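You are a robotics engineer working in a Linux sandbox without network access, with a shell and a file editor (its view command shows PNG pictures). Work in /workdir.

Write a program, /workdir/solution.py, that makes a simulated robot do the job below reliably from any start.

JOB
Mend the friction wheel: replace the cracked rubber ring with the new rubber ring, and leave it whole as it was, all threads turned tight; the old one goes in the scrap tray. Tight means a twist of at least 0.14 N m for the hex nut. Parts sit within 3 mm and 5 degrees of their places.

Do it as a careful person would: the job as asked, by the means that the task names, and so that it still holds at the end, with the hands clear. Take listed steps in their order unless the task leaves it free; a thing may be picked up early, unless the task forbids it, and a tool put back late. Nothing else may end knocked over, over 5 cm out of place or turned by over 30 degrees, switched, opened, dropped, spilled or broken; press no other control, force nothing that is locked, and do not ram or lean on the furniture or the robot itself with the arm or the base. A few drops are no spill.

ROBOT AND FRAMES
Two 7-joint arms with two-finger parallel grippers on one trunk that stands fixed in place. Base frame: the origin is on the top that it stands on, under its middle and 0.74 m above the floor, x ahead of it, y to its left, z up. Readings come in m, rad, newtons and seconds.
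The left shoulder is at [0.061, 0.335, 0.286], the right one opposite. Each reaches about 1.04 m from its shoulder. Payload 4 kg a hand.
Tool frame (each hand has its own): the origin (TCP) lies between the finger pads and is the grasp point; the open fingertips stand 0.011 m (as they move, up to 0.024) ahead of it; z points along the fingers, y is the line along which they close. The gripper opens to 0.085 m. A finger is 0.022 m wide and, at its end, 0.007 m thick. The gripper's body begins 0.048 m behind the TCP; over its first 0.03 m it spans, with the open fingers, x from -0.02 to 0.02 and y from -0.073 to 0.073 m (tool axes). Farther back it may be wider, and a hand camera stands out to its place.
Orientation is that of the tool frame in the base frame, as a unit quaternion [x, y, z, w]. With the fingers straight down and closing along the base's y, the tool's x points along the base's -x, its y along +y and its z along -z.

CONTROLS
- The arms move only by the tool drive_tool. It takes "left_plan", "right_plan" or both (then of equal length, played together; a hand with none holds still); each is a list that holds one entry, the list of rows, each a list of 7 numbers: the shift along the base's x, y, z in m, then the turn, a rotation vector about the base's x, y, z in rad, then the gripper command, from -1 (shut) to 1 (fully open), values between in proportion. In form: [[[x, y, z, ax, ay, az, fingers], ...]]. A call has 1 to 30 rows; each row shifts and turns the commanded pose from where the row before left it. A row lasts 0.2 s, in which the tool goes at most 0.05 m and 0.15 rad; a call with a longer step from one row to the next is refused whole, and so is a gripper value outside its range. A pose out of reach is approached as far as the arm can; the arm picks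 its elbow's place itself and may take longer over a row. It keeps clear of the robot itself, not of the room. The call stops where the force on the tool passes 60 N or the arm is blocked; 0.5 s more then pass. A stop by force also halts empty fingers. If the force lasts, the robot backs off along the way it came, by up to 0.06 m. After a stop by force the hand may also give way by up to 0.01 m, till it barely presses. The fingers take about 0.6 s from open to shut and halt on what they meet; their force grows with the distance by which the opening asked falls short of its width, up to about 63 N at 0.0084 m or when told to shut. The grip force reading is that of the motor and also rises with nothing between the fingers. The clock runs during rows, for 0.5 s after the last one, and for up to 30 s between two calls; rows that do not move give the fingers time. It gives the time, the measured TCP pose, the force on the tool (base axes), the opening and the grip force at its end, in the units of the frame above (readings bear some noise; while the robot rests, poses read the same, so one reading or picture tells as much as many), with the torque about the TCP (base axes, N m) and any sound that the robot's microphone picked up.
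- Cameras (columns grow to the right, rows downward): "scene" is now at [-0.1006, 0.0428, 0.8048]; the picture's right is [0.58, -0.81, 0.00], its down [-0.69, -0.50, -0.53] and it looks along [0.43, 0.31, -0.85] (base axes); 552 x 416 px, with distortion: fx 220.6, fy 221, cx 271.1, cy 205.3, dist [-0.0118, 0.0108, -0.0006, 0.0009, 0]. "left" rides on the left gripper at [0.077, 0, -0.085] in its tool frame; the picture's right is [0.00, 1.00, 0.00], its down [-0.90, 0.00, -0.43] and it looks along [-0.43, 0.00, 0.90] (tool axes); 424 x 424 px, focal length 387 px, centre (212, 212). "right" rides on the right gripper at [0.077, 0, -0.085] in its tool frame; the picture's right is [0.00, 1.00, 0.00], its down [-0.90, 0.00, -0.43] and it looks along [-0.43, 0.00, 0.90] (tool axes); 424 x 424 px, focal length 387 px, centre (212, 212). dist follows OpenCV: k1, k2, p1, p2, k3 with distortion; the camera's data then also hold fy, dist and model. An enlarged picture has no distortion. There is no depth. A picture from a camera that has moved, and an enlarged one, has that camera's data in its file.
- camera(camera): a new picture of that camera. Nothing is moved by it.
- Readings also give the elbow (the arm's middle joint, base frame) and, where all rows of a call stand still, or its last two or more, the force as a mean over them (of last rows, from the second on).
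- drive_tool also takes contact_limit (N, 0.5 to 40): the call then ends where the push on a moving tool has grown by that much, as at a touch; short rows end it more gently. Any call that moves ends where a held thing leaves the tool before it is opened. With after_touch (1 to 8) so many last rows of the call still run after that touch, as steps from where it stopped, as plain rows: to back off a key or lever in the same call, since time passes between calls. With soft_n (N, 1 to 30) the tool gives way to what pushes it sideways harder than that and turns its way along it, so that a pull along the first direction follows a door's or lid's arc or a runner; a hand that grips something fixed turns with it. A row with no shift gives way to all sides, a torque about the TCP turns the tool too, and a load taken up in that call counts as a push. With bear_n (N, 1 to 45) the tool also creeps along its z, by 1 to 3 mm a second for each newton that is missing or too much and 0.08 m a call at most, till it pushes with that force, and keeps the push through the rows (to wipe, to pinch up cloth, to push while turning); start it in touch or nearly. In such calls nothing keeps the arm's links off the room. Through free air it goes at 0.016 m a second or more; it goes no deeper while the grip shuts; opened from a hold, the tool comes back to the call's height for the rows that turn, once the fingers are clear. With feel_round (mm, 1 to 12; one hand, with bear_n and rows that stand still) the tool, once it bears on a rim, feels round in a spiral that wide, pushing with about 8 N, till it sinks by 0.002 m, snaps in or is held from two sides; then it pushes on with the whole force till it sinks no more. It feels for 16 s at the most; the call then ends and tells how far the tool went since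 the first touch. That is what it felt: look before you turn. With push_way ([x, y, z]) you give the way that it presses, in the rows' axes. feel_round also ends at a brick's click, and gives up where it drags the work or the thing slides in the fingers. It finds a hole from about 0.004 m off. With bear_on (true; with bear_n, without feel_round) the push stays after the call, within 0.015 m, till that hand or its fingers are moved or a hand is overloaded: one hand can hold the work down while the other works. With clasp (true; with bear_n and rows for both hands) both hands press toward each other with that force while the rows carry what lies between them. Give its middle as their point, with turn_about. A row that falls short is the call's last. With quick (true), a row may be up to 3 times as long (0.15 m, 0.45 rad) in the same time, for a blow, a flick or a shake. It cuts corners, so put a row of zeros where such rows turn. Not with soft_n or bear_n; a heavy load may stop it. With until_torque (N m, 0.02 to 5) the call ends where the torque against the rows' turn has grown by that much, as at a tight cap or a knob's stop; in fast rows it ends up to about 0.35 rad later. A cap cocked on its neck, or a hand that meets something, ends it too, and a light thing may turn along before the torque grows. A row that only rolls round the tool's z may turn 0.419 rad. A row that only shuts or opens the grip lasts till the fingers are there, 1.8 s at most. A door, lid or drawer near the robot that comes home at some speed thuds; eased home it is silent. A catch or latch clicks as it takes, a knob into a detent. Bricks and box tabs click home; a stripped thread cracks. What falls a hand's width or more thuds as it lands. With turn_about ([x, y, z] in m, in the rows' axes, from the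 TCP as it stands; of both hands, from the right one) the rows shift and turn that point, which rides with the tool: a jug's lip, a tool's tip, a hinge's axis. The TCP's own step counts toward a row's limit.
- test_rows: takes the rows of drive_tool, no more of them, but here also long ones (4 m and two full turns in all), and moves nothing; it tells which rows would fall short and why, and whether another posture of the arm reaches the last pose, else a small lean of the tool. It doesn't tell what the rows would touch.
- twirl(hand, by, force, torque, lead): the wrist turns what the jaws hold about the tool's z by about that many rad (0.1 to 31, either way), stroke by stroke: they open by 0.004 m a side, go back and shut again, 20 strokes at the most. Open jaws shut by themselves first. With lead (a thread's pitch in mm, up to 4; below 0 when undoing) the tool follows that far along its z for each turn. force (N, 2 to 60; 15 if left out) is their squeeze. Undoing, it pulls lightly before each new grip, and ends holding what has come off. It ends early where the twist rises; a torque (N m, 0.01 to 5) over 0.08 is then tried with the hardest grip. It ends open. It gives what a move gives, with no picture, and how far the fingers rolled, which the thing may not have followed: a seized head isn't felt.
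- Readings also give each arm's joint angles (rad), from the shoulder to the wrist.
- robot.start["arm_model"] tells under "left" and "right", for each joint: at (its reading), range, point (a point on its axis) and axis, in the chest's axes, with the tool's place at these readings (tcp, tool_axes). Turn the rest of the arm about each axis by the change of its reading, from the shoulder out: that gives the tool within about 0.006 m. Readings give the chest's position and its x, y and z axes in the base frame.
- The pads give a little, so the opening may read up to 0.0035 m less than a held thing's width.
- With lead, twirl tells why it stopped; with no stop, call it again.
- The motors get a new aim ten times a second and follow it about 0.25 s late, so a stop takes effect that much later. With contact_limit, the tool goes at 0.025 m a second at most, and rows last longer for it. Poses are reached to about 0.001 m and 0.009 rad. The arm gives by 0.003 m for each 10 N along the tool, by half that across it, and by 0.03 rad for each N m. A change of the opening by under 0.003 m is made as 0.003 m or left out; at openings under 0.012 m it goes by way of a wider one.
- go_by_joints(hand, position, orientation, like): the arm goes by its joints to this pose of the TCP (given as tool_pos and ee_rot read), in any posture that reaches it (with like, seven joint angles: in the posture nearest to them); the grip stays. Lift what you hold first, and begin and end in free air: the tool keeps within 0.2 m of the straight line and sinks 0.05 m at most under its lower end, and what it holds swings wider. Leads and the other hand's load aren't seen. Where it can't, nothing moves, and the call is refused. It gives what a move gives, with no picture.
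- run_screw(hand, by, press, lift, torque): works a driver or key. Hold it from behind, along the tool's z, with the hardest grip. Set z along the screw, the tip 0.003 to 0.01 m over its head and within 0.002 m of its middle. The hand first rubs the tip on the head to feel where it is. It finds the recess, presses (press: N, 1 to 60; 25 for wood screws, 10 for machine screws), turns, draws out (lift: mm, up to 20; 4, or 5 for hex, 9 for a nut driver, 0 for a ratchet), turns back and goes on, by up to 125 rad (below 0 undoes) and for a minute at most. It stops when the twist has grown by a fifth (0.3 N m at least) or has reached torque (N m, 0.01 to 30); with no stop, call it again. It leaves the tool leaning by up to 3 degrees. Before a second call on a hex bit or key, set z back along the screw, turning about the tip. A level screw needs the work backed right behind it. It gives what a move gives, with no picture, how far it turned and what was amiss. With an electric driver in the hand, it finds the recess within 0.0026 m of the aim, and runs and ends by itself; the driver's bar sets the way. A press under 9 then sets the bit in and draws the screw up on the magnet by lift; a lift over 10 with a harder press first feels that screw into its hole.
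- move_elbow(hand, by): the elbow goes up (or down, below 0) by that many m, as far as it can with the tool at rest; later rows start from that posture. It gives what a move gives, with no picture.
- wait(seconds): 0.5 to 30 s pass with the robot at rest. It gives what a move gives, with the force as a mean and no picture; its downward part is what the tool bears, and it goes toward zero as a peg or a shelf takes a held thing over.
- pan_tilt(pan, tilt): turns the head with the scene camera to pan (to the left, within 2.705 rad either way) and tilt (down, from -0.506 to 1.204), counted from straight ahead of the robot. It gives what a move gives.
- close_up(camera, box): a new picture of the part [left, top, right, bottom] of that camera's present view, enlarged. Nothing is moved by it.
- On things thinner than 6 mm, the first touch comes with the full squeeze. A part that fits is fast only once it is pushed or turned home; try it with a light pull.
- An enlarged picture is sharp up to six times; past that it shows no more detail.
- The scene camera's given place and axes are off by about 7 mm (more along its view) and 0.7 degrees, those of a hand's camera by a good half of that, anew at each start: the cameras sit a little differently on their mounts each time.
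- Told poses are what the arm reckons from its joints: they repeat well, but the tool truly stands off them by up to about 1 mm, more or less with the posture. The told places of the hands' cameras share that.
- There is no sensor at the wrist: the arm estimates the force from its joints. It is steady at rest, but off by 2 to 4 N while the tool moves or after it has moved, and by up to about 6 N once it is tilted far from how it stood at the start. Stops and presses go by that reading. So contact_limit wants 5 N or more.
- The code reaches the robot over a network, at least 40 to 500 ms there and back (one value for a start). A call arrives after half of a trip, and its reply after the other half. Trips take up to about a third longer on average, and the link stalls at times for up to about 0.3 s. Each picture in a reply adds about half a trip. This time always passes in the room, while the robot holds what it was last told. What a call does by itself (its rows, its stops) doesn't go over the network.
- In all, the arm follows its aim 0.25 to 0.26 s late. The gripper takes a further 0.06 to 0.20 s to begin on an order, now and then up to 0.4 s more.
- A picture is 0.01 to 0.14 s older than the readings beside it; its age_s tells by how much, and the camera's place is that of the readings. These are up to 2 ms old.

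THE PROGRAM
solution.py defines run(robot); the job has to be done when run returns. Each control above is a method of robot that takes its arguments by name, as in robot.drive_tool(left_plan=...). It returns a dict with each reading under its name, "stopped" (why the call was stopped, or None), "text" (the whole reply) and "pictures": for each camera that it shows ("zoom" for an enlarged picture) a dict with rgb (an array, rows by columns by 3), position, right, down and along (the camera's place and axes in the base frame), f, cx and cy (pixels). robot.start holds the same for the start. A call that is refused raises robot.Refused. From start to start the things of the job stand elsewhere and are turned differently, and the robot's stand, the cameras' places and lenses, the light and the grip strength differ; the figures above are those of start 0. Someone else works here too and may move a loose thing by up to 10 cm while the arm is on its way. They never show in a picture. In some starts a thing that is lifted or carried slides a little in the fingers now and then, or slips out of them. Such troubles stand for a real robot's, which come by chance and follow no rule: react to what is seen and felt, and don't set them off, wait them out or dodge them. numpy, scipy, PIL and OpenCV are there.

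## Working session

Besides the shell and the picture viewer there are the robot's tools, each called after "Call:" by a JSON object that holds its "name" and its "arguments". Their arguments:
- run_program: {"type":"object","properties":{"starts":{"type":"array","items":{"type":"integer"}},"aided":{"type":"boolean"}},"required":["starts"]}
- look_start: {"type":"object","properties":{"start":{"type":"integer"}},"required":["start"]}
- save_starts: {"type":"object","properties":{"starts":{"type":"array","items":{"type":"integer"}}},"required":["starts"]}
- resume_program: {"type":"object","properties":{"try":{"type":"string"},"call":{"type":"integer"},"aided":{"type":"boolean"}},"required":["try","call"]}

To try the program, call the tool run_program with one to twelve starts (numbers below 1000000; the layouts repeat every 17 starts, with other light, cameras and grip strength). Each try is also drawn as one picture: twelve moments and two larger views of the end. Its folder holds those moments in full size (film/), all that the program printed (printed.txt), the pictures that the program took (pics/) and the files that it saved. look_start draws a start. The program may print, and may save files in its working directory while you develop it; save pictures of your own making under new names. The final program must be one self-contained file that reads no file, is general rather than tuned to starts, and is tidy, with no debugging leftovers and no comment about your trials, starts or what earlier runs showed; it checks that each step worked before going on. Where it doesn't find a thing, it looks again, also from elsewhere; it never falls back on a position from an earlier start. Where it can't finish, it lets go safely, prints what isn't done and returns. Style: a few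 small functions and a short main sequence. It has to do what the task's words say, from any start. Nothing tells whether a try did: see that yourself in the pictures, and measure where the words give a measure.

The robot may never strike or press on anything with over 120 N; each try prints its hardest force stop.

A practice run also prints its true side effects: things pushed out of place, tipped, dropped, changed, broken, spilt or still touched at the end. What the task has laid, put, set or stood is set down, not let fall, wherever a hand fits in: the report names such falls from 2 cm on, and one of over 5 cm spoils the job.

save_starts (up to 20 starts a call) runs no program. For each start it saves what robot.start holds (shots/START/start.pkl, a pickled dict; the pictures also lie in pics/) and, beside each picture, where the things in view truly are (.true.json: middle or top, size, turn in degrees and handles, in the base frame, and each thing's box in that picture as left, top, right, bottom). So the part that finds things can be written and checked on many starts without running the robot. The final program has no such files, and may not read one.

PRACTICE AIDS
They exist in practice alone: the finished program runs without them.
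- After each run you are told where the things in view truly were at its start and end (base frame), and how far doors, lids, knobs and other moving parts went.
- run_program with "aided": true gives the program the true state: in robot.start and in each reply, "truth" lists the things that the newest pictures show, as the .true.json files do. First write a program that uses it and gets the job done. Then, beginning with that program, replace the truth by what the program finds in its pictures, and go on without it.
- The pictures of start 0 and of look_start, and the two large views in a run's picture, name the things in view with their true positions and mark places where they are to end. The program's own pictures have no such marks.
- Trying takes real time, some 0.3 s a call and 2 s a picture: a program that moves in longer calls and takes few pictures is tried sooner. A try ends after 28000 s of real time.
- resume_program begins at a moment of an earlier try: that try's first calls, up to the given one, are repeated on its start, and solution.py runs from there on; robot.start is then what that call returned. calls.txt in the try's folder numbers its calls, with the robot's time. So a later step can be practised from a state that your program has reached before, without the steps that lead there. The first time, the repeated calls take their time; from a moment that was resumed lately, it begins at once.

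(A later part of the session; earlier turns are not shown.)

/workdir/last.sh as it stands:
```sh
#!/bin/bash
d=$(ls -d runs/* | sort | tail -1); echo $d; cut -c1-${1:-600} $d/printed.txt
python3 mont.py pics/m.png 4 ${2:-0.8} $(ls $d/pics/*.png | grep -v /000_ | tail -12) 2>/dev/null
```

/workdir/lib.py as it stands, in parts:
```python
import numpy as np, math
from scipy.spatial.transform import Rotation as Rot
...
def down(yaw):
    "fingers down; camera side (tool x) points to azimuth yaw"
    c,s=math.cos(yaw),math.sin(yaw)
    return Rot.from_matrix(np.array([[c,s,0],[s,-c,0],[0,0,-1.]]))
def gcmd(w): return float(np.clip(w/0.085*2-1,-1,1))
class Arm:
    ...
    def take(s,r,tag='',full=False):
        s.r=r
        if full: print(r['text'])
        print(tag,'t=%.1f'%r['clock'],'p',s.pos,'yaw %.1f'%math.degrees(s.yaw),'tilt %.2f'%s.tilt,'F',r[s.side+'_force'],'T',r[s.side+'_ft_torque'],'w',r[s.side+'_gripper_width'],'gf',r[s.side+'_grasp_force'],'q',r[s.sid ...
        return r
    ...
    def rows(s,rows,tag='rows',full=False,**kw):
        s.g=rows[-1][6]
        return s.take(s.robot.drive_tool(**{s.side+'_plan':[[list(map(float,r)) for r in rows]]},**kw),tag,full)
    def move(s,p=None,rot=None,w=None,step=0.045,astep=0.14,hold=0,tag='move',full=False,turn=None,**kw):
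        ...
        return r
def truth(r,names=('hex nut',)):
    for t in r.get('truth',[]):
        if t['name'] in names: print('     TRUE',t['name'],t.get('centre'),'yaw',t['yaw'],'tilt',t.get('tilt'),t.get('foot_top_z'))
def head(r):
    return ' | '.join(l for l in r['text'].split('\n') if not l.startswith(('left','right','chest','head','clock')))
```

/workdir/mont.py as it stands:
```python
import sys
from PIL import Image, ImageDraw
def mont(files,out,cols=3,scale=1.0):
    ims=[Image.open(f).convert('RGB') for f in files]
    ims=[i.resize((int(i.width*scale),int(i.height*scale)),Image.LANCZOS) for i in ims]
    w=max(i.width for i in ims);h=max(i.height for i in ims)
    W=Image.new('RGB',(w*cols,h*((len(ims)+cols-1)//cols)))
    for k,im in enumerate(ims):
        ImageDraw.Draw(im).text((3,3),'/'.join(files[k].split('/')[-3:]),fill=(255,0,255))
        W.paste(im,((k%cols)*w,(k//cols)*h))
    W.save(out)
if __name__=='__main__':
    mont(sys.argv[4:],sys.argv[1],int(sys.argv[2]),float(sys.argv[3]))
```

```bash
cd /workdir; ./last.sh
```

```text
runs/005_start12
move t=14.2 p [ 0.1654 -0.2194  0.0765] yaw 0.1 tilt 0.23 F [0.6, -0.8, 1.4] T [-0.09, 0.0, -0.19] w 0.0221 gf 0.1 q [1.74, 0.895, 0.679, 1.407, -0.597, 1.052, -0.948]  
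move t=15.9 p [ 0.1652 -0.2204  0.0758] yaw 0.1 tilt 0.47 F [-0.3, -3.1, 2.8] T [-0.11, 0.09, -0.04] w 0.0132 gf 62.5 q [1.747, 0.897, 0.682, 1.41, -0.597, 1.042, -0.951]  
     TRUE hex nut [0.165, -0.22, 0.055] yaw 91.0 tilt 0 [0.05, 0.06]
     TRUE hex nut [0.217, -0.25, 0.055] yaw 90.0 tilt 0 [0.05, 0.06]
     TRUE hex nut [0.217, -0.19, 0.055] yaw 90.0 tilt 0 [0.05, 0.06]
rows t=17.1 p [ 0.1651 -0.2203  0.0757] yaw 2.1 tilt 0.51 F [0.5, -1.5, 1.8] T [-0.33, 0.28, -0.34] w 0.0132 gf 62.5 q [1.751, 0.897, 0.688, 1.414, -0.604, 1.04, -0.981]  
rows t=18.3 p [ 0.1651 -0.2203  0.0757] yaw 4.7 tilt 0.34 F [0.0, -1.3, -1.1] T [-0.49, 0.04, -0.52] w 0.0132 gf 62.5 q [1.749, 0.897, 0.693, 1.415, -0.616, 1.044, -1.014]  
     TRUE hex nut [0.165, -0.22, 0.055] yaw 91.0 tilt 0 [0.05, 0.06]
     TRUE hex nut [0.217, -0.25, 0.055] yaw 90.0 tilt 0 [0.05, 0.06]
     TRUE hex nut [0.217, -0.19, 0.055] yaw 90.0 tilt 0 [0.05, 0.06]
rows t=19.5 p [ 0.165  -0.2203  0.0758] yaw 7.5 tilt 0.32 F [0.9, -2.8, 2.3] T [-0.08, 0.44, -0.68] w 0.0135 gf 62.6 q [1.754, 0.902, 0.703, 1.414, -0.623, 1.049, -1.058]  
rows t=20.7 p [ 0.1649 -0.2203  0.0757] yaw 10.3 tilt 0.23 F [0.7, -1.8, 0.9] T [-0.34, 0.22, -0.68] w 0.0135 gf 62.8 q [1.758, 0.904, 0.714, 1.415, -0.634, 1.052, -1.101]  
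     TRUE hex nut [0.165, -0.22, 0.055] yaw 93.0 tilt 0 [0.05, 0.06]
     TRUE hex nut [0.217, -0.25, 0.055] yaw 90.0 tilt 0 [0.05, 0.06]
     TRUE hex nut [0.217, -0.19, 0.055] yaw 90.0 tilt 0 [0.05, 0.06]
rows t=21.9 p [ 0.1647 -0.2204  0.0757] yaw 13.3 tilt 0.32 F [2.3, -3.6, 1.9] T [-0.35, 0.45, -0.56] w 0.0139 gf 62.9 q [1.765, 0.909, 0.724, 1.412, -0.641, 1.059, -1.15]  
rows t=23.1 p [ 0.1649 -0.2205  0.0757] yaw 16.1 tilt 0.41 F [1.0, -1.7, 1.5] T [-0.56, 0.17, -0.62] w 0.0145 gf 62.7 q [1.772, 0.909, 0.735, 1.417, -0.649, 1.058, -1.192]  
     TRUE hex nut [0.165, -0.22, 0.055] yaw 93.0 tilt 0 [0.05, 0.06]
     TRUE hex nut [0.217, -0.25, 0.055] yaw 90.0 tilt 0 [0.05, 0.06]
     TRUE hex nut [0.217, -0.19, 0.055] yaw 90.0 tilt 0 [0.05, 0.06]
rows t=24.3 p [ 0.165  -0.2205  0.0757] yaw 19.1 tilt 0.51 F [2.0, -3.4, 1.8] T [-0.19, 0.25, -0.39] w 0.0145 gf 62.5 q [1.778, 0.915, 0.749, 1.414, -0.656, 1.065, -1.243]  
rows t=25.4 p [ 0.1653 -0.2204  0.0757] yaw 21.9 tilt 0.49 F [0.7, -4.9, -0.7] T [0.0, 0.12, -0.54] w 0.0149 gf 62.6 q [1.782, 0.916, 0.757, 1.417, -0.665, 1.066, -1.285]  
     TRUE hex nut [0.165, -0.22, 0.055] yaw 93.0 tilt 0 [0.05, 0.06]
     TRUE hex nut [0.217, -0.25, 0.055] yaw 90.0 tilt 0 [0.05, 0.06]
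     TRUE hex nut [0.217, -0.19, 0.055] yaw 90.0 tilt 0 [0.05, 0.06]
```

View /workdir/pics/m.png

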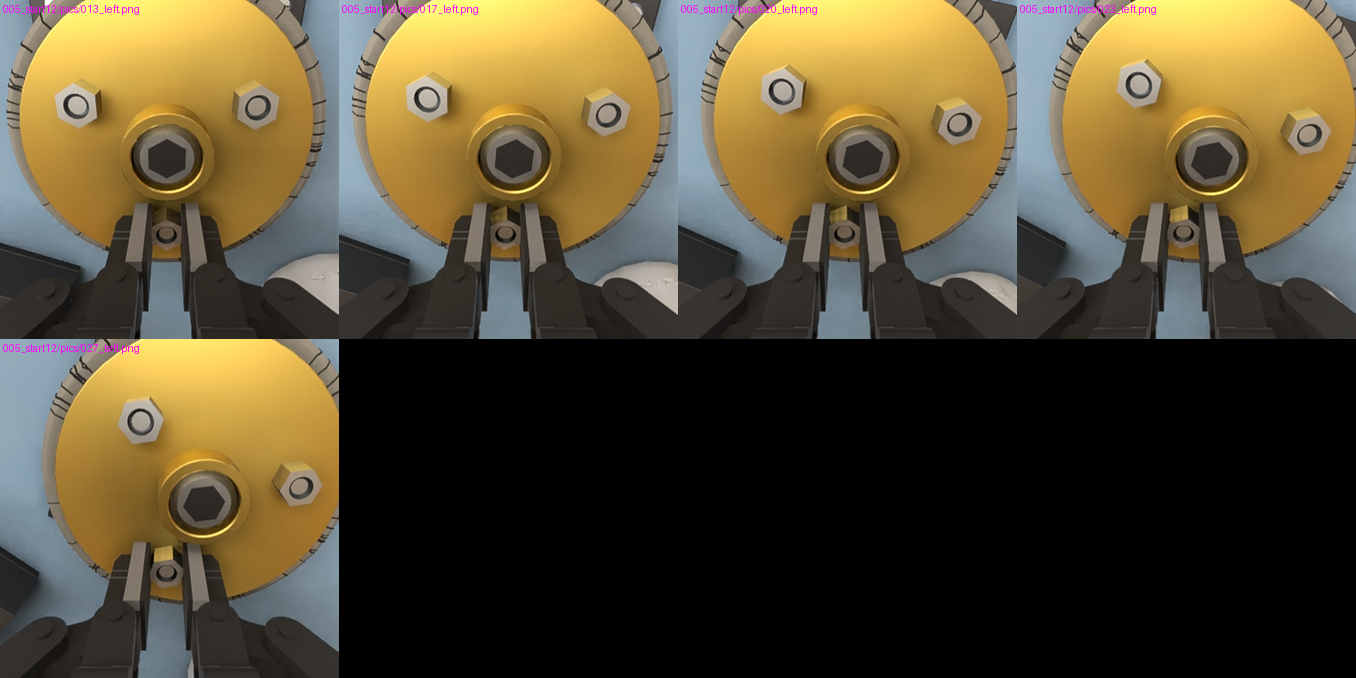

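```bash
cd /workdir; cat > solution.py <<'E'
import sys; sys.path.insert(0,'/workdir')
from lib import *
D=math.radians
def run(robot):
    A=Arm(robot,'left')
    A.move([0.25,-0.15,0.25])
    A.move([0.2,-0.15,0.2],turn=math.pi,astep=0.15,hold=1)
    A.move([0.13,-0.117,0.15],down(D(-21)),hold=1)
    truth(robot.camera(camera='left'),['socket wrench'])
    A.move([0.16,-0.117,0.13],Rot.from_rotvec([0,0.5,0])*down(0),hold=1)
    robot.camera(camera='left')
    A.move([0.13,-0.117,0.17],down(D(-21)),hold=1)
    A.move([0.074,-0.117,0.17],down(D(-111)),w=0.04,hold=1)
    robot.camera(camera='left')
    A.move([0.074,-0.117,0.092],down(D(-111)),step=0.015,hold=1)
    A.move(w=0,hold=3)
    truth(robot.camera(camera='left'),['socket wrench'])
    A.move([0.074,-0.117,0.18],step=0.015,hold=1)
    truth(robot.camera(camera='left'),['socket wrench'])
    A.move([0.217,-0.19,0.17],down(D(0)),hold=1)
    truth(robot.camera(camera='left'),['socket wrench'])
    B=Arm(robot,'right'); B.r=A.r
    B.move([0.42,-0.25,0.2],turn=2.5)
    B.move([0.36,-0.25,0.08],Rot.from_rotvec([0,0,-0.4])*Rot.from_rotvec([0,0.9,0])*down(0),hold=1)
    robot.camera(camera='right')
    robot.close_up(camera='right',box=[106,50,318,262])
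E
```

```text
(no output)
```

Call:
{"name": "run_program", "arguments": {"starts": [12], "aided": true}}

```text
start 12: the program ran to its end; ended at 31 s after 20 calls; force stops 0; side effects: fw wrench is still touched; picture: runs/006_start12/film.png
truly, at the start (base frame, m): new rubber ring middle [0.309, -0.401, 0.007], turned 178.0 degrees; side plate middle [0.2, -0.22, 0.056], turned 90.0 degrees; hex nut middle [0.165, -0.22, 0.055], turned 90.0 degrees; hex nut middle [0.217, -0.25, 0.055], turned 90.0 degrees; hex nut middle [0.217, -0.19, 0.055], turned 90.0 degrees; cracked rubber ring middle [0.2, -0.22, 0.04], turned 90.0 degrees; scrap top [0.288, 0.053, 0.004], turned 115.0 degrees; scrap tray middle [0.288, 0.053, 0.015], turned 115.0 degrees
truly, at the end (base frame, m): new rubber ring middle [0.309, -0.401, 0.007], turned 178.0 degrees; side plate middle [0.2, -0.22, 0.056], turned 90.0 degrees; hex nut middle [0.165, -0.22, 0.055], turned 90.0 degrees; hex nut middle [0.217, -0.25, 0.055], turned 90.0 degrees; hex nut middle [0.217, -0.19, 0.055], turned 90.0 degrees; cracked rubber ring middle [0.2, -0.22, 0.04], turned 90.0 degrees; socket wrench middle [0.217, -0.19, 0.134], turned 180.0 degrees; wrench stand middle [0.074, -0.117, 0.019], turned 69.0 degrees; scrap tray middle [0.288, 0.053, 0.015], turned 115.0 degrees; leaflet middle [-0.142, -0.261, 0.133], turned 91.0 degrees
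move t=1.9 p [ 0.2497 -0.1503  0.2502] yaw 180.0 tilt 0.11 F [1.3, 1.2, -0.2] T [-0.38, 0.24, -0.19] w 0.0851 gf 0.1 q [1.196, 0.534, 0.005, 1.321, 0.0, 1.286, 1.951]  
move t=6.8 p [ 0.2    -0.1505  0.1999] yaw -0.1 tilt 0.26 F [1.2, 0.6, 1.9] T [-0.11, 0.23, -0.09] w 0.0851 gf 0.0 q [1.733, 0.62, 0.754, 1.497, -0.445, 1.201, -0.908]  
move t=8.2 p [ 0.1298 -0.1161  0.1505] yaw -21.2 tilt 0.11 F [1.5, 1.5, 1.0] T [-0.3, 0.32, -0.04] w 0.0851 gf 0.1 q [1.836, 0.559, 0.634, 1.745, -0.389, 0.967, -0.682]  
     TRUE socket wrench [0.074, -0.117, 0.057] yaw 69.0 tilt 0 [0.006, 0.108]
move t=10.0 p [ 0.1601 -0.1176  0.13  ] yaw 0.4 tilt 28.49 F [1.3, 1.1, 1.1] T [-0.29, -0.05, 0.06] w 0.0851 gf 0.1 q [1.375, 0.745, 0.518, 1.588, -0.759, 1.33, -0.571]  
move t=11.8 p [ 0.1296 -0.117   0.1695] yaw -20.9 tilt 0.26 F [1.1, 0.8, 1.2] T [-0.24, 0.14, -0.12] w 0.0851 gf 0.0 q [1.841, 0.529, 0.634, 1.717, -0.356, 1.012, -0.716]  
move t=15.0 p [ 0.0751 -0.1169  0.1691] yaw -111.2 tilt 0.26 F [0.7, -0.4, 1.8] T [-0.09, 0.21, -0.08] w 0.0399 gf 0.0 q [1.696, 0.475, 0.234, 1.721, -0.129, 0.963, 0.527]  
move t=17.0 p [ 0.0736 -0.1166  0.0927] yaw -111.1 tilt 0.11 F [-0.2, 2.0, 2.7] T [-0.37, 0.08, -0.17] w 0.0403 gf 0.1 q [1.681, 0.595, 0.211, 1.817, -0.176, 0.747, 0.564]  
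move t=18.8 p [ 0.0736 -0.1166  0.0928] yaw -111.1 tilt 0.11 F [-0.1, 1.9, 3.1] T [-0.33, 0.07, -0.18] w 0.0155 gf 63.1 q [1.681, 0.595, 0.211, 1.817, -0.176, 0.747, 0.564]  
     TRUE socket wrench [0.074, -0.117, 0.057] yaw 69.0 tilt 0 [0.006, 0.108]
move t=20.8 p [ 0.0738 -0.1173  0.1799] yaw -111.1 tilt 0.11 F [1.5, -1.0, 0.1] T [0.03, 0.29, 0.02] w 0.0155 gf 62.6 q [1.691, 0.457, 0.222, 1.707, -0.119, 0.988, 0.513]  
     TRUE socket wrench [0.074, -0.118, 0.144] yaw 69.0 tilt 0 [0.093, 0.195]
move t=24.4 p [ 0.217  -0.1901  0.1699] yaw 0.0 tilt 0.11 F [0.9, 0.5, -0.8] T [-0.31, 0.16, -0.17] w 0.0155 gf 62.9 q [1.653, 0.737, 0.696, 1.372, -0.482, 1.206, -0.913]  
     TRUE socket wrench [0.217, -0.19, 0.134] yaw 180.0 tilt 0 [0.083, 0.185]
move t=28.7 p [ 0.4201 -0.2496  0.2006] yaw -36.5 tilt 0.16 F [0.2, -1.1, 0.8] T [0.18, -0.07, 0.09] w 0.0851 gf 0.0 q [0.534, 0.276, 0.401, 1.929, -0.133, 0.963, -0.709]  
move t=30.8 p [ 0.3598 -0.2502  0.08  ] yaw -23.1 tilt 51.22 F [1.9, -0.3, 0.7] T [-0.07, 0.03, 0.04] w 0.0851 gf 0.1 q [0.101, 0.953, 0.215, 1.59, -0.4, 1.522, -0.082]
```

```bash
cd /workdir; ./last.sh 400 1
```

```text
runs/006_start12
move t=1.9 p [ 0.2497 -0.1503  0.2502] yaw 180.0 tilt 0.11 F [1.3, 1.2, -0.2] T [-0.38, 0.24, -0.19] w 0.0851 gf 0.1 q [1.196, 0.534, 0.005, 1.321, 0.0, 1.286, 1.951]  
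move t=6.8 p [ 0.2    -0.1505  0.1999] yaw -0.1 tilt 0.26 F [1.2, 0.6, 1.9] T [-0.11, 0.23, -0.09] w 0.0851 gf 0.0 q [1.733, 0.62, 0.754, 1.497, -0.445, 1.201, -0.908]  
move t=8.2 p [ 0.1298 -0.1161  0.1505] yaw -21.2 tilt 0.11 F [1.5, 1.5, 1.0] T [-0.3, 0.32, -0.04] w 0.0851 gf 0.1 q [1.836, 0.559, 0.634, 1.745, -0.389, 0.967, -0.682]  
     TRUE socket wrench [0.074, -0.117, 0.057] yaw 69.0 tilt 0 [0.006, 0.108]
move t=10.0 p [ 0.1601 -0.1176  0.13  ] yaw 0.4 tilt 28.49 F [1.3, 1.1, 1.1] T [-0.29, -0.05, 0.06] w 0.0851 gf 0.1 q [1.375, 0.745, 0.518, 1.588, -0.759, 1.33, -0.571]  
move t=11.8 p [ 0.1296 -0.117   0.1695] yaw -20.9 tilt 0.26 F [1.1, 0.8, 1.2] T [-0.24, 0.14, -0.12] w 0.0851 gf 0.0 q [1.841, 0.529, 0.634, 1.717, -0.356, 1.012, -0.716]  
move t=15.0 p [ 0.0751 -0.1169  0.1691] yaw -111.2 tilt 0.26 F [0.7, -0.4, 1.8] T [-0.09, 0.21, -0.08] w 0.0399 gf 0.0 q [1.696, 0.475, 0.234, 1.721, -0.129, 0.963, 0.527]  
move t=17.0 p [ 0.0736 -0.1166  0.0927] yaw -111.1 tilt 0.11 F [-0.2, 2.0, 2.7] T [-0.37, 0.08, -0.17] w 0.0403 gf 0.1 q [1.681, 0.595, 0.211, 1.817, -0.176, 0.747, 0.564]  
move t=18.8 p [ 0.0736 -0.1166  0.0928] yaw -111.1 tilt 0.11 F [-0.1, 1.9, 3.1] T [-0.33, 0.07, -0.18] w 0.0155 gf 63.1 q [1.681, 0.595, 0.211, 1.817, -0.176, 0.747, 0.564]  
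     TRUE socket wrench [0.074, -0.117, 0.057] yaw 69.0 tilt 0 [0.006, 0.108]
move t=20.8 p [ 0.0738 -0.1173  0.1799] yaw -111.1 tilt 0.11 F [1.5, -1.0, 0.1] T [0.03, 0.29, 0.02] w 0.0155 gf 62.6 q [1.691, 0.457, 0.222, 1.707, -0.119, 0.988, 0.513]  
     TRUE socket wrench [0.074, -0.118, 0.144] yaw 69.0 tilt 0 [0.093, 0.195]
move t=24.4 p [ 0.217  -0.1901  0.1699] yaw 0.0 tilt 0.11 F [0.9, 0.5, -0.8] T [-0.31, 0.16, -0.17] w 0.0155 gf 62.9 q [1.653, 0.737, 0.696, 1.372, -0.482, 1.206, -0.913]  
     TRUE socket wrench [0.217, -0.19, 0.134] yaw 180.0 tilt 0 [0.083, 0.185]
move t=28.7 p [ 0.4201 -0.2496  0.2006] yaw -36.5 tilt 0.16 F [0.2, -1.1, 0.8] T [0.18, -0.07, 0.09] w 0.0851 gf 0.0 q [0.534, 0.276, 0.401, 1.929, -0.133, 0.963, -0.709]  
move t=30.8 p [ 0.3598 -0.2502  0.08  ] yaw -23.1 tilt 51.22 F [1.9, -0.3, 0.7] T [-0.07, 0.03, 0.04] w 0.0851 gf 0.1 q [0.101, 0.953, 0.215, 1.59, -0.4, 1.522, -0.082]  
```

View /workdir/pics/m.png

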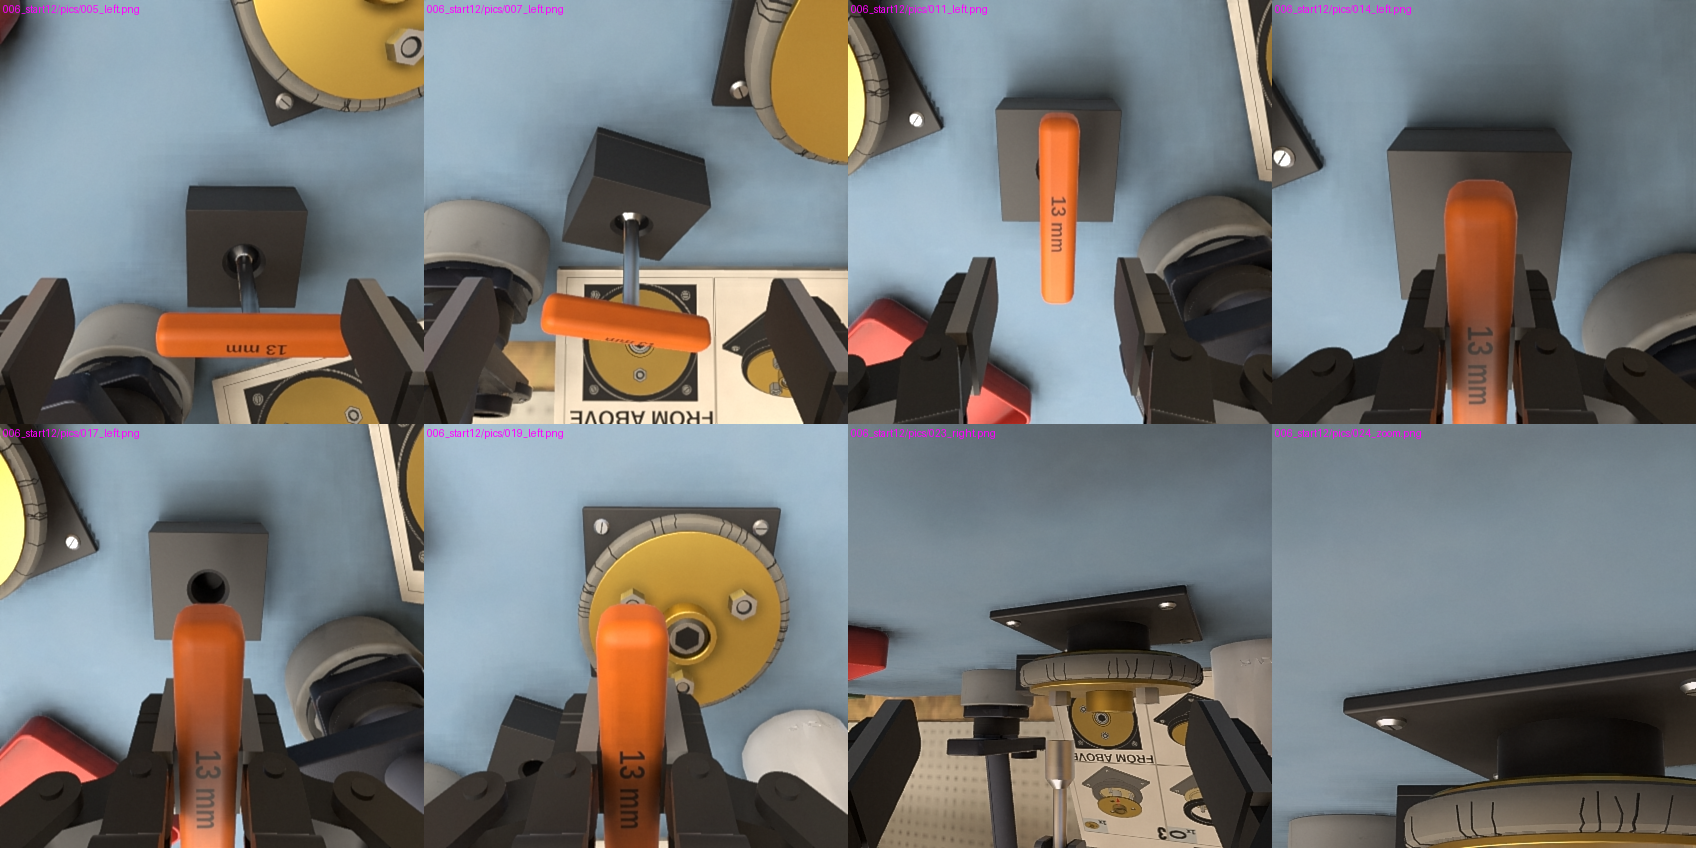

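```bash
cd /workdir; cat > solution.py <<'E'
import sys; sys.path.insert(0,'/workdir')
from lib import *
D=math.radians
def run(robot):
    A=Arm(robot,'left'); A.g=-1
    A.r=robot.wait(seconds=0.5)
    A.move([0.2175,-0.1897,0.15],hold=2)
    r=A.move([0.2175,-0.1897,0.134],step=0.002,contact_limit=8); print(head(r))
    robot.close_up(camera='right',box=[160,230,270,340])
    for i in range(6):
        r=A.rows([[0,0,0,0,0,0.06,-1]]*3,bear_n=8); print(head(r))
        truth(robot.close_up(camera='right',box=[160,230,270,340]),['hex nut','socket wrench'])
E
cat runs/006_start12/calls.txt | tail -4
```

```text
17 28.7 s drive_tool
18 30.8 s drive_tool
19 30.9 s camera
20 30.9 s close_up
```

Call:
{"name": "resume_program", "arguments": {"try": "006_start12", "call": 20, "aided": true}}

```text
start 12: the program ran to its end; ended at 42 s after 16 calls; force stops 0; side effects: fw wrench is still touched; picture: runs/007_start12/film.png
truly, at the start (base frame, m): new rubber ring middle [0.309, -0.401, 0.007], turned 178.0 degrees; side plate middle [0.2, -0.22, 0.056], turned 90.0 degrees; hex nut middle [0.165, -0.22, 0.055], turned 90.0 degrees; hex nut middle [0.217, -0.25, 0.055], turned 90.0 degrees; hex nut middle [0.217, -0.19, 0.055], turned 90.0 degrees; cracked rubber ring middle [0.2, -0.22, 0.04], turned 90.0 degrees; scrap top [0.288, 0.053, 0.004], turned 115.0 degrees; scrap tray middle [0.288, 0.053, 0.015], turned 115.0 degrees
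truly, at the end (base frame, m): new rubber ring middle [0.309, -0.401, 0.007], turned 178.0 degrees; side plate middle [0.2, -0.22, 0.056], turned 90.0 degrees; hex nut middle [0.165, -0.22, 0.055], turned 91.0 degrees; hex nut middle [0.217, -0.25, 0.055], turned 90.0 degrees; hex nut middle [0.217, -0.19, 0.055], turned 116.0 degrees; cracked rubber ring middle [0.2, -0.22, 0.04], turned 90.0 degrees; socket wrench middle [0.218, -0.19, 0.105], turned -118.0 degrees; wrench stand middle [0.074, -0.117, 0.019], turned 69.0 degrees; scrap tray middle [0.288, 0.053, 0.015], turned 115.0 degrees; leaflet middle [-0.142, -0.261, 0.133], turned 91.0 degrees
 [0.217, -0.25, 0.055] yaw 90.0 tilt 0 [0.05, 0.06]
     TRUE hex nut [0.217, -0.19, 0.055] yaw 90.0 tilt 0 [0.05, 0.06]
     TRUE socket wrench [0.218, -0.19, 0.11] yaw -170.0 tilt 0 [0.059, 0.161]
rows t=37.4 p [ 0.2175 -0.19    0.1455] yaw 20.7 tilt 0.41 F [-0.5, 1.4, 7.6] T [-0.29, 0.13, -0.15] w 0.0155 gf 63.1 q [1.695, 0.785, 0.78, 1.417, -0.578, 1.169, -1.201]  

     TRUE hex nut [0.165, -0.22, 0.055] yaw 91.0 tilt 0 [0.05, 0.06]
     TRUE hex nut [0.217, -0.25, 0.055] yaw 90.0 tilt 0 [0.05, 0.06]
     TRUE hex nut [0.217, -0.19, 0.055] yaw 90.0 tilt 0 [0.05, 0.06]
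     TRUE socket wrench [0.218, -0.19, 0.11] yaw -159.0 tilt 0 [0.058, 0.161]
rows t=38.6 p [ 0.2174 -0.1902  0.1423] yaw 31.0 tilt 0.16 F [0.3, -2.7, 3.3] T [-0.15, 0.21, -0.1] w 0.0155 gf 62.7 q [1.712, 0.803, 0.817, 1.417, -0.606, 1.178, -1.36]  

     TRUE hex nut [0.165, -0.22, 0.055] yaw 91.0 tilt 0 [0.05, 0.06]
     TRUE hex nut [0.217, -0.25, 0.055] yaw 90.0 tilt 0 [0.05, 0.06]
     TRUE hex nut [0.217, -0.19, 0.055] yaw 90.0 tilt 0 [0.05, 0.06]
     TRUE socket wrench [0.218, -0.189, 0.106] yaw -149.0 tilt 0 [0.055, 0.158]
rows t=39.9 p [ 0.2174 -0.1902  0.1405] yaw 40.5 tilt 0.36 F [0.6, -1.4, 4.7] T [0.01, 0.18, -0.69] w 0.0155 gf 63.1 q [1.728, 0.813, 0.848, 1.424, -0.634, 1.183, -1.504]  

     TRUE hex nut [0.165, -0.22, 0.055] yaw 91.0 tilt 0 [0.05, 0.06]
     TRUE hex nut [0.217, -0.25, 0.055] yaw 90.0 tilt 0 [0.05, 0.06]
     TRUE hex nut [0.217, -0.19, 0.055] yaw 94.0 tilt 0 [0.05, 0.06]
     TRUE socket wrench [0.218, -0.19, 0.105] yaw -140.0 tilt 0 [0.054, 0.156]
rows t=41.1 p [ 0.2173 -0.1903  0.1405] yaw 51.1 tilt 0.34 F [-1.5, -1.0, 8.5] T [0.15, -0.1, -0.48] w 0.0155 gf 63.0 q [1.745, 0.827, 0.887, 1.424, -0.661, 1.197, -1.67]  

     TRUE hex nut [0.165, -0.22, 0.055] yaw 91.0 tilt 0 [0.05, 0.06]
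     TRUE hex nut [0.217, -0.25, 0.055] yaw 90.0 tilt 0 [0.05, 0.06]
     TRUE hex nut [0.217, -0.19, 0.055] yaw 105.0 tilt 0 [0.05, 0.06]
     TRUE socket wrench [0.218, -0.19, 0.105] yaw -129.0 tilt 0 [0.054, 0.156]
rows t=42.3 p [ 0.2174 -0.1906  0.1404] yaw 61.8 tilt 0.11 F [0.4, -0.5, 6.2] T [0.04, 0.18, -0.11] w 0.0155 gf 62.6 q [1.759, 0.843, 0.925, 1.417, -0.688, 1.218, -1.841]  

     TRUE hex nut [0.165, -0.22, 0.055] yaw 91.0 tilt 0 [0.05, 0.06]
     TRUE hex nut [0.217, -0.25, 0.055] yaw 90.0 tilt 0 [0.05, 0.06]
     TRUE hex nut [0.217, -0.19, 0.055] yaw 116.0 tilt 0 [0.05, 0.06]
     TRUE socket wrench [0.218, -0.19, 0.105] yaw -118.0 tilt 0 [0.054, 0.156]
```

```bash
cd /workdir; ./last.sh 400 0.8
```

```text
runs/007_start12
move t=33.2 p [ 0.2178 -0.19    0.1499] yaw -0.1 tilt 0.11 F [0.6, -0.9, 0.6] T [-0.03, 0.14, -0.01] w 0.0155 gf 62.6 q [1.66, 0.764, 0.71, 1.401, -0.515, 1.166, -0.881]  
move t=35.0 p [ 0.2175 -0.1902  0.1457] yaw -0.2 tilt 0.32 F [1.2, 0.5, 1.3] T [-0.26, 0.32, -0.22] w 0.0155 gf 62.5 q [1.655, 0.766, 0.702, 1.408, -0.518, 1.152, -0.878] STOP stopped in row 6 (left hand): the force on the tool changed by as much as was asked; the commanded pose now lies on the row's line, as far along as the tool got
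stopped in row 6 (left hand): the force on the tool changed by as much as was asked; the commanded pose now lies on the row's line, as far along as the tool got
rows t=36.2 p [ 0.2173 -0.1903  0.1457] yaw 10.4 tilt 0.26 F [-0.2, 0.4, 7.2] T [-0.04, 0.27, -0.06] w 0.0155 gf 62.4 q [1.677, 0.777, 0.744, 1.412, -0.546, 1.161, -1.042]  

     TRUE hex nut [0.165, -0.22, 0.055] yaw 91.0 tilt 0 [0.05, 0.06]
     TRUE hex nut [0.217, -0.25, 0.055] yaw 90.0 tilt 0 [0.05, 0.06]
     TRUE hex nut [0.217, -0.19, 0.055] yaw 90.0 tilt 0 [0.05, 0.06]
     TRUE socket wrench [0.218, -0.19, 0.11] yaw -170.0 tilt 0 [0.059, 0.161]
rows t=37.4 p [ 0.2175 -0.19    0.1455] yaw 20.7 tilt 0.41 F [-0.5, 1.4, 7.6] T [-0.29, 0.13, -0.15] w 0.0155 gf 63.1 q [1.695, 0.785, 0.78, 1.417, -0.578, 1.169, -1.201]  

     TRUE hex nut [0.165, -0.22, 0.055] yaw 91.0 tilt 0 [0.05, 0.06]
     TRUE hex nut [0.217, -0.25, 0.055] yaw 90.0 tilt 0 [0.05, 0.06]
     TRUE hex nut [0.217, -0.19, 0.055] yaw 90.0 tilt 0 [0.05, 0.06]
     TRUE socket wrench [0.218, -0.19, 0.11] yaw -159.0 tilt 0 [0.058, 0.161]
rows t=38.6 p [ 0.2174 -0.1902  0.1423] yaw 31.0 tilt 0.16 F [0.3, -2.7, 3.3] T [-0.15, 0.21, -0.1] w 0.0155 gf 62.7 q [1.712, 0.803, 0.817, 1.417, -0.606, 1.178, -1.36]  

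     TRUE hex nut [0.165, -0.22, 0.055] yaw 91.0 tilt 0 [0.05, 0.06]
     TRUE hex nut [0.217, -0.25, 0.055] yaw 90.0 tilt 0 [0.05, 0.06]
     TRUE hex nut [0.217, -0.19, 0.055] yaw 90.0 tilt 0 [0.05, 0.06]
     TRUE socket wrench [0.218, -0.189, 0.106] yaw -149.0 tilt 0 [0.055, 0.158]
rows t=39.9 p [ 0.2174 -0.1902  0.1405] yaw 40.5 tilt 0.36 F [0.6, -1.4, 4.7] T [0.01, 0.18, -0.69] w 0.0155 gf 63.1 q [1.728, 0.813, 0.848, 1.424, -0.634, 1.183, -1.504]  

     TRUE hex nut [0.165, -0.22, 0.055] yaw 91.0 tilt 0 [0.05, 0.06]
     TRUE hex nut [0.217, -0.25, 0.055] yaw 90.0 tilt 0 [0.05, 0.06]
     TRUE hex nut [0.217, -0.19, 0.055] yaw 94.0 tilt 0 [0.05, 0.06]
     TRUE socket wrench [0.218, -0.19, 0.105] yaw -140.0 tilt 0 [0.054, 0.156]
rows t=41.1 p [ 0.2173 -0.1903  0.1405] yaw 51.1 tilt 0.34 F [-1.5, -1.0, 8.5] T [0.15, -0.1, -0.48] w 0.0155 gf 63.0 q [1.745, 0.827, 0.887, 1.424, -0.661, 1.197, -1.67]  

     TRUE hex nut [0.165, -0.22, 0.055] yaw 91.0 tilt 0 [0.05, 0.06]
     TRUE hex nut [0.217, -0.25, 0.055] yaw 90.0 tilt 0 [0.05, 0.06]
     TRUE hex nut [0.217, -0.19, 0.055] yaw 105.0 tilt 0 [0.05, 0.06]
     TRUE socket wrench [0.218, -0.19, 0.105] yaw -129.0 tilt 0 [0.054, 0.156]
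rows t=42.3 p [ 0.2174 -0.1906  0.1404] yaw 61.8 tilt 0.11 F [0.4, -0.5, 6.2] T [0.04, 0.18, -0.11] w 0.0155 gf 62.6 q [1.759, 0.843, 0.925, 1.417, -0.688, 1.218, -1.841]  

     TRUE hex nut [0.165, -0.22, 0.055] yaw 91.0 tilt 0 [0.05, 0.06]
     TRUE hex nut [0.217, -0.25, 0.055] yaw 90.0 tilt 0 [0.05, 0.06]
     TRUE hex nut [0.217, -0.19, 0.055] yaw 116.0 tilt 0 [0.05, 0.06]
     TRUE socket wrench [0.218, -0.19, 0.105] yaw -118.0 tilt 0 [0.054, 0.156]
```

View /workdir/pics/m.png

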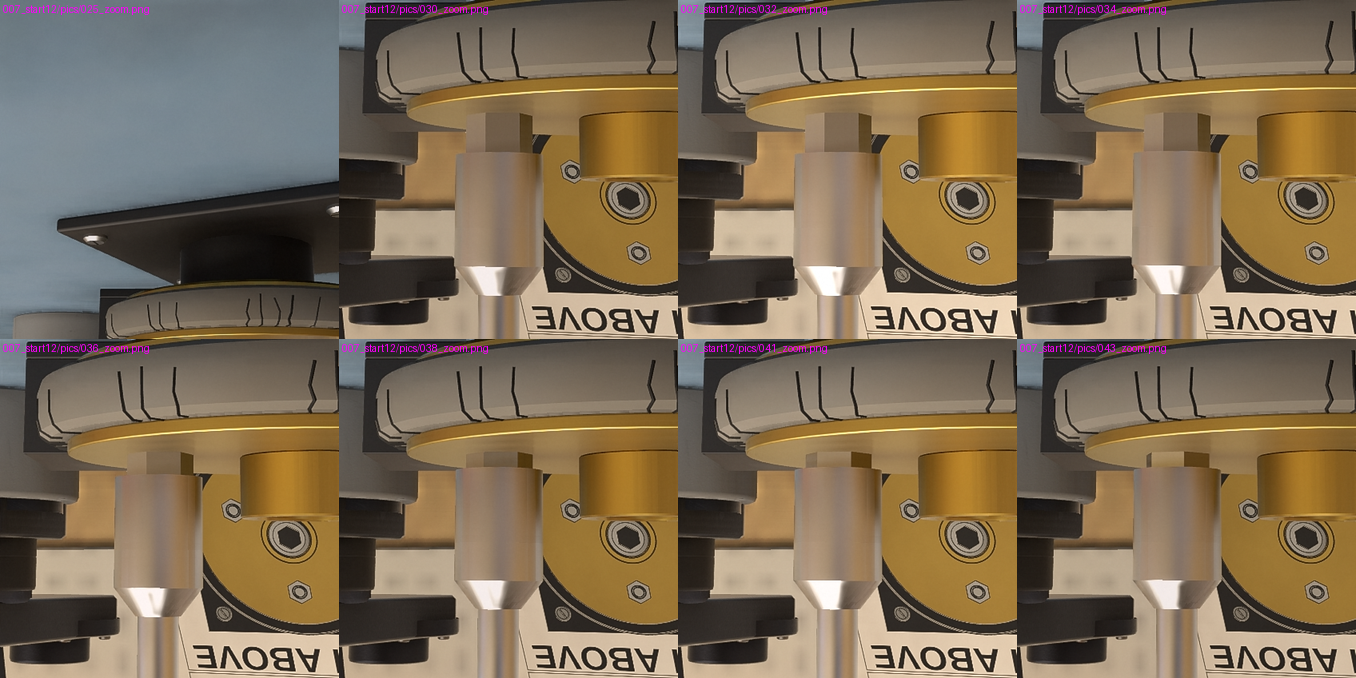

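```bash
cd /workdir; python3 - <<'E'
s=open('lib.py').read()
s=s.replace("import numpy as np, math","import numpy as np, math, builtins\n_log=open('log.txt','w')\ndef print(*a,**k): builtins.print(*a,file=_log,flush=True)\nD=math.radians")
s=s.replace(""",'q',r[s.side+'_joint angles'],'STOP' if r['stopped'] else '',r['stopped'] or '')""",""",'q7',r[s.side+'_joint angles'][6],(r['stopped'] or '')[:90])""")
s=s.replace("""def truth(r,names=('hex nut',)):
    for t in r.get('truth',[]):
        if t['name'] in names: print('     TRUE',t['name'],t.get('centre'),'yaw',t['yaw'],'tilt',t.get('tilt'),t.get('foot_top_z'))""","""def truth(r,names=('hex nut',)):
    print('   TRUE',*[(t['name'][:7],t.get('centre'),t['yaw'],t.get('tilt')) for t in r.get('truth',[]) if t['name'] in names])""")
open('lib.py','w').write(s)
E
cat > last.sh <<'E'
#!/bin/bash
d=$(ls -d runs/* | sort | tail -1); echo $d; cut -c1-${1:-300} $d/log.txt
python3 mont.py pics/m.png 4 ${2:-0.8} $(ls $d/pics/*.png | grep -v /000_ | tail -${3:-12}) 2>/dev/null
E
cat > solution.py <<'E'
import sys; sys.path.insert(0,'/workdir')
from lib import *
def run(robot):
    A=Arm(robot,'left'); A.g=-1
    A.r=robot.wait(seconds=0.5)
    A.move(turn=D(34))
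    A.move(turn=D(-4))
    A.move([0.2175,-0.1897,0.18],step=0.01)
    A.move([0.074,-0.117,0.18],turn=D(-202),hold=1)
    A.move([0.074,-0.117,0.13],down(D(-111)),hold=1)
    A.move([0.074,-0.117,0.090],step=0.004,contact_limit=8)
    A.move(w=0.04,hold=2)
    A.move([0.074,-0.117,0.17])
    A.move([0.2175,-0.1897,0.15],down(D(60)),w=0.021)
    truth(robot.camera(camera='left'),['hex nut','socket wrench'])
    A.move([0.2175,-0.1897,0.09],down(D(60)),hold=1)
    A.move([0.2175,-0.1897,0.078],down(D(60)),hold=1)
    for by in (-2,-6.28,-6.28,-6.28,-6.28):
        r=A.take(robot.twirl(hand='left',by=by,force=15,lead=-1.25),'twirl'); print(head(r))
        truth(robot.close_up(camera='right',box=[160,230,270,340]))
        if r['stopped']: break
E
```

```text
(no output)
```

Call:
{"name": "resume_program", "arguments": {"try": "007_start12", "call": 36, "aided": true}}

```text
start 12: the program ran to its end; ended at 115 s after 17 calls; force stops 0; side effects: none; picture: runs/008_start12/film.png
truly, at the start (base frame, m): new rubber ring middle [0.309, -0.401, 0.007], turned 178.0 degrees; side plate middle [0.2, -0.22, 0.056], turned 90.0 degrees; hex nut middle [0.165, -0.22, 0.055], turned 90.0 degrees; hex nut middle [0.217, -0.25, 0.055], turned 90.0 degrees; hex nut middle [0.217, -0.19, 0.055], turned 90.0 degrees; cracked rubber ring middle [0.2, -0.22, 0.04], turned 90.0 degrees; scrap top [0.288, 0.053, 0.004], turned 115.0 degrees; scrap tray middle [0.288, 0.053, 0.015], turned 115.0 degrees
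truly, at the end (base frame, m): new rubber ring middle [0.309, -0.401, 0.007], turned 178.0 degrees; side plate middle [0.2, -0.22, 0.056], turned 90.0 degrees; hex nut middle [0.165, -0.22, 0.055], turned 91.0 degrees; hex nut middle [0.217, -0.25, 0.055], turned 90.0 degrees; hex nut middle [0.217, -0.19, 0.056], turned -32.0 degrees; cracked rubber ring middle [0.2, -0.22, 0.04], turned 90.0 degrees; scrap top [0.288, 0.053, 0.004], turned 115.0 degrees; socket wrench middle [0.075, -0.117, 0.057], turned 69.0 degrees; wrench stand middle [0.074, -0.117, 0.019], turned 69.0 degrees; scrap tray middle [0.288, 0.053, 0.015], turned 115.0 degrees; leaflet middle [-0.142, -0.261, 0.133], turned 91.0 degrees
```

```bash
cd /workdir; ./last.sh 300 0.8 8
```

```text
runs/008_start12
move t=45.0 p [ 0.2176 -0.1901  0.1372] yaw 96.2 tilt 0.26 F [1.0, -1.4, -0.6] T [-0.22, 0.16, -0.02] w 0.0155 gf 62.4 q7 -2.374 
move t=45.7 p [ 0.2177 -0.19    0.1371] yaw 92.1 tilt 0.11 F [-2.7, 0.6, 0.3] T [-0.15, -0.22, -0.08] w 0.0155 gf 63.2 q7 -2.306 
move t=47.4 p [ 0.2179 -0.1892  0.1804] yaw 92.1 tilt 0.11 F [0.1, 2.0, -1.4] T [-0.39, 0.01, -0.13] w 0.0155 gf 62.0 q7 -2.346 
move t=53.4 p [ 0.0745 -0.1167  0.1804] yaw -110.0 tilt 0.26 F [0.1, 0.1, 0.4] T [-0.22, 0.11, -0.21] w 0.0155 gf 62.4 q7 0.499 
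move t=54.5 p [ 0.0736 -0.1166  0.1289] yaw -110.8 tilt 0.26 F [2.6, -0.6, -1.4] T [-0.12, 0.37, -0.06] w 0.0155 gf 62.8 q7 0.517 
move t=57.4 p [ 0.0745 -0.1168  0.0928] yaw -110.8 tilt 0.26 F [-0.7, 0.8, 0.4] T [-0.29, 0.09, -0.12] w 0.0155 gf 63.0 q7 0.529 stopped in row 10 (left hand): the force on the tool changed by as much as was asked; the 
move t=58.8 p [ 0.0745 -0.1168  0.0928] yaw -110.8 tilt 0.26 F [-0.7, 0.8, 0.1] T [-0.27, 0.08, -0.13] w 0.0403 gf 0.1 q7 0.529 
move t=59.9 p [ 0.0731 -0.1171  0.1706] yaw -110.8 tilt 0.26 F [1.7, -0.8, 0.4] T [0.0, 0.27, -0.12] w 0.0403 gf 0.0 q7 0.487 
move t=64.8 p [ 0.2185 -0.1896  0.15  ] yaw 59.7 tilt 0.11 F [-0.8, 0.4, -0.5] T [-0.18, -0.08, -0.05] w 0.0211 gf 0.1 q7 -1.826 
   TRUE ('hex nut', [0.165, -0.22, 0.055], 91.0, 0) ('hex nut', [0.217, -0.25, 0.055], 90.0, 0) ('hex nut', [0.217, -0.19, 0.055], 151.0, 0) ('socket ', [0.075, -0.117, 0.057], 69.0, 0)
move t=66.0 p [ 0.2175 -0.1896  0.09  ] yaw 60.1 tilt 0.11 F [1.6, 0.2, -0.4] T [0.0, 0.18, -0.03] w 0.0211 gf 0.0 q7 -1.775 
move t=67.0 p [ 0.2178 -0.1903  0.0787] yaw 60.1 tilt 0.11 F [1.6, 1.8, 0.2] T [-0.28, 0.19, -0.02] w 0.0211 gf 0.0 q7 -1.766 
twirl t=90.7 p [ 0.2176 -0.1902  0.0785] yaw 53.0 tilt 0.47 F [1.3, 0.9, 2.6] T [-0.2, 0.3, -0.03] w 0.0201 gf 0.0 q7 -1.709 
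fingers rolled: -2.007 | strokes: 3
   TRUE ('hex nut', [0.165, -0.22, 0.055], 91.0, 0) ('hex nut', [0.217, -0.25, 0.055], 90.0, 0) ('hex nut', [0.217, -0.19, 0.056], -97.0, 0)
twirl t=115.0 p [ 0.2163 -0.1887  0.0863] yaw -66.3 tilt 0.67 F [-2.0, 0.8, 0.9] T [-0.21, -0.12, -0.08] w 0.0 gf 48.8 q7 -0.038 the grip shut on nothing
fingers rolled: -1.047 | strokes: 1 | stopped: the grip shut on nothing
   TRUE ('hex nut', [0.165, -0.22, 0.055], 91.0, 0) ('hex nut', [0.217, -0.25, 0.055], 90.0, 0) ('hex nut', [0.217, -0.19, 0.056], -32.0, 0)
```

View /workdir/pics/m.png

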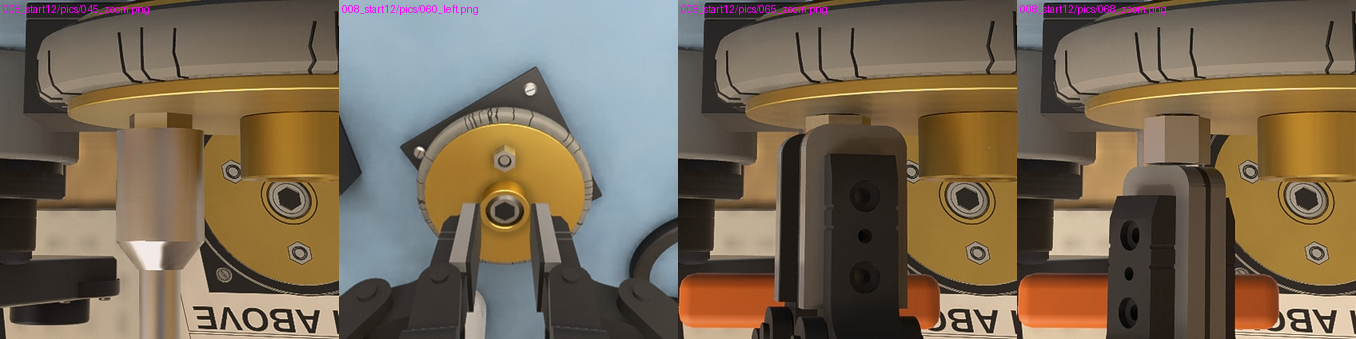

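```bash
cd /workdir; tail -8 runs/008_start12/calls.txt; cat > solution.py <<'E'
import sys; sys.path.insert(0,'/workdir')
from lib import *
def run(robot):
    A=Arm(robot,'left'); A.g=gcmd(0.021)
    A.r=robot.wait(seconds=0.5)
    A.move([0.2175,-0.1897,0.0765],down(D(0)),w=0.019,hold=1)
    O,S=gcmd(0.019),gcmd(0.009)
    lead=0.00125
    for k in range(22):
        A.rows([[0]*6+[S]]+[[0,0,0,0,0,D(20),S]]*6+[[0,0,lead/3,0,0,0,S]]+[[0]*6+[S]]*2,'turn')
        r=robot.close_up(camera='right',box=[180,250,240,310])
        for t in r['truth']:
            if t['name']=='hex nut' and t['centre'][1]>-0.2: print(k,t['centre'],t['yaw'],t['tilt'])
        A.rows([[0]*6+[O]]+[[0,0,0,0,0,-D(20),O]]*6,'back')
E
```

```text
46 64.8 s drive_tool
47 64.9 s camera
48 66.0 s drive_tool
49 67.0 s drive_tool
50 90.7 s twirl
51 90.8 s close_up
52 115.0 s twirl
53 115.0 s close_up
```

Call:
{"name": "resume_program", "arguments": {"try": "008_start12", "call": 49, "aided": true}}

```text
start 12: the program ran to its end; ended at 191 s after 68 calls; force stops 0; side effects: fw plate is still touched; picture: runs/009_start12/film.png
truly, at the start (base frame, m): new rubber ring middle [0.309, -0.401, 0.007], turned 178.0 degrees; side plate middle [0.2, -0.22, 0.056], turned 90.0 degrees; hex nut middle [0.165, -0.22, 0.055], turned 90.0 degrees; hex nut middle [0.217, -0.25, 0.055], turned 90.0 degrees; hex nut middle [0.217, -0.19, 0.055], turned 90.0 degrees; cracked rubber ring middle [0.2, -0.22, 0.04], turned 90.0 degrees; scrap top [0.288, 0.053, 0.004], turned 115.0 degrees; scrap tray middle [0.288, 0.053, 0.015], turned 115.0 degrees
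truly, at the end (base frame, m): new rubber ring middle [0.309, -0.401, 0.007], turned 178.0 degrees; side plate middle [0.2, -0.22, 0.056], turned 90.0 degrees; hex nut middle [0.165, -0.22, 0.055], turned 91.0 degrees; hex nut middle [0.217, -0.25, 0.055], turned 90.0 degrees; hex nut middle [0.218, -0.189, 0.062], turned -90.0 degrees; cracked rubber ring middle [0.2, -0.22, 0.04], turned 90.0 degrees; scrap top [0.288, 0.053, 0.004], turned 115.0 degrees; socket wrench middle [0.075, -0.117, 0.057], turned 69.0 degrees; wrench stand middle [0.074, -0.117, 0.019], turned 69.0 degrees; scrap tray middle [0.288, 0.053, 0.015], turned 115.0 degrees; leaflet middle [-0.142, -0.261, 0.133], turned 91.0 degrees
```

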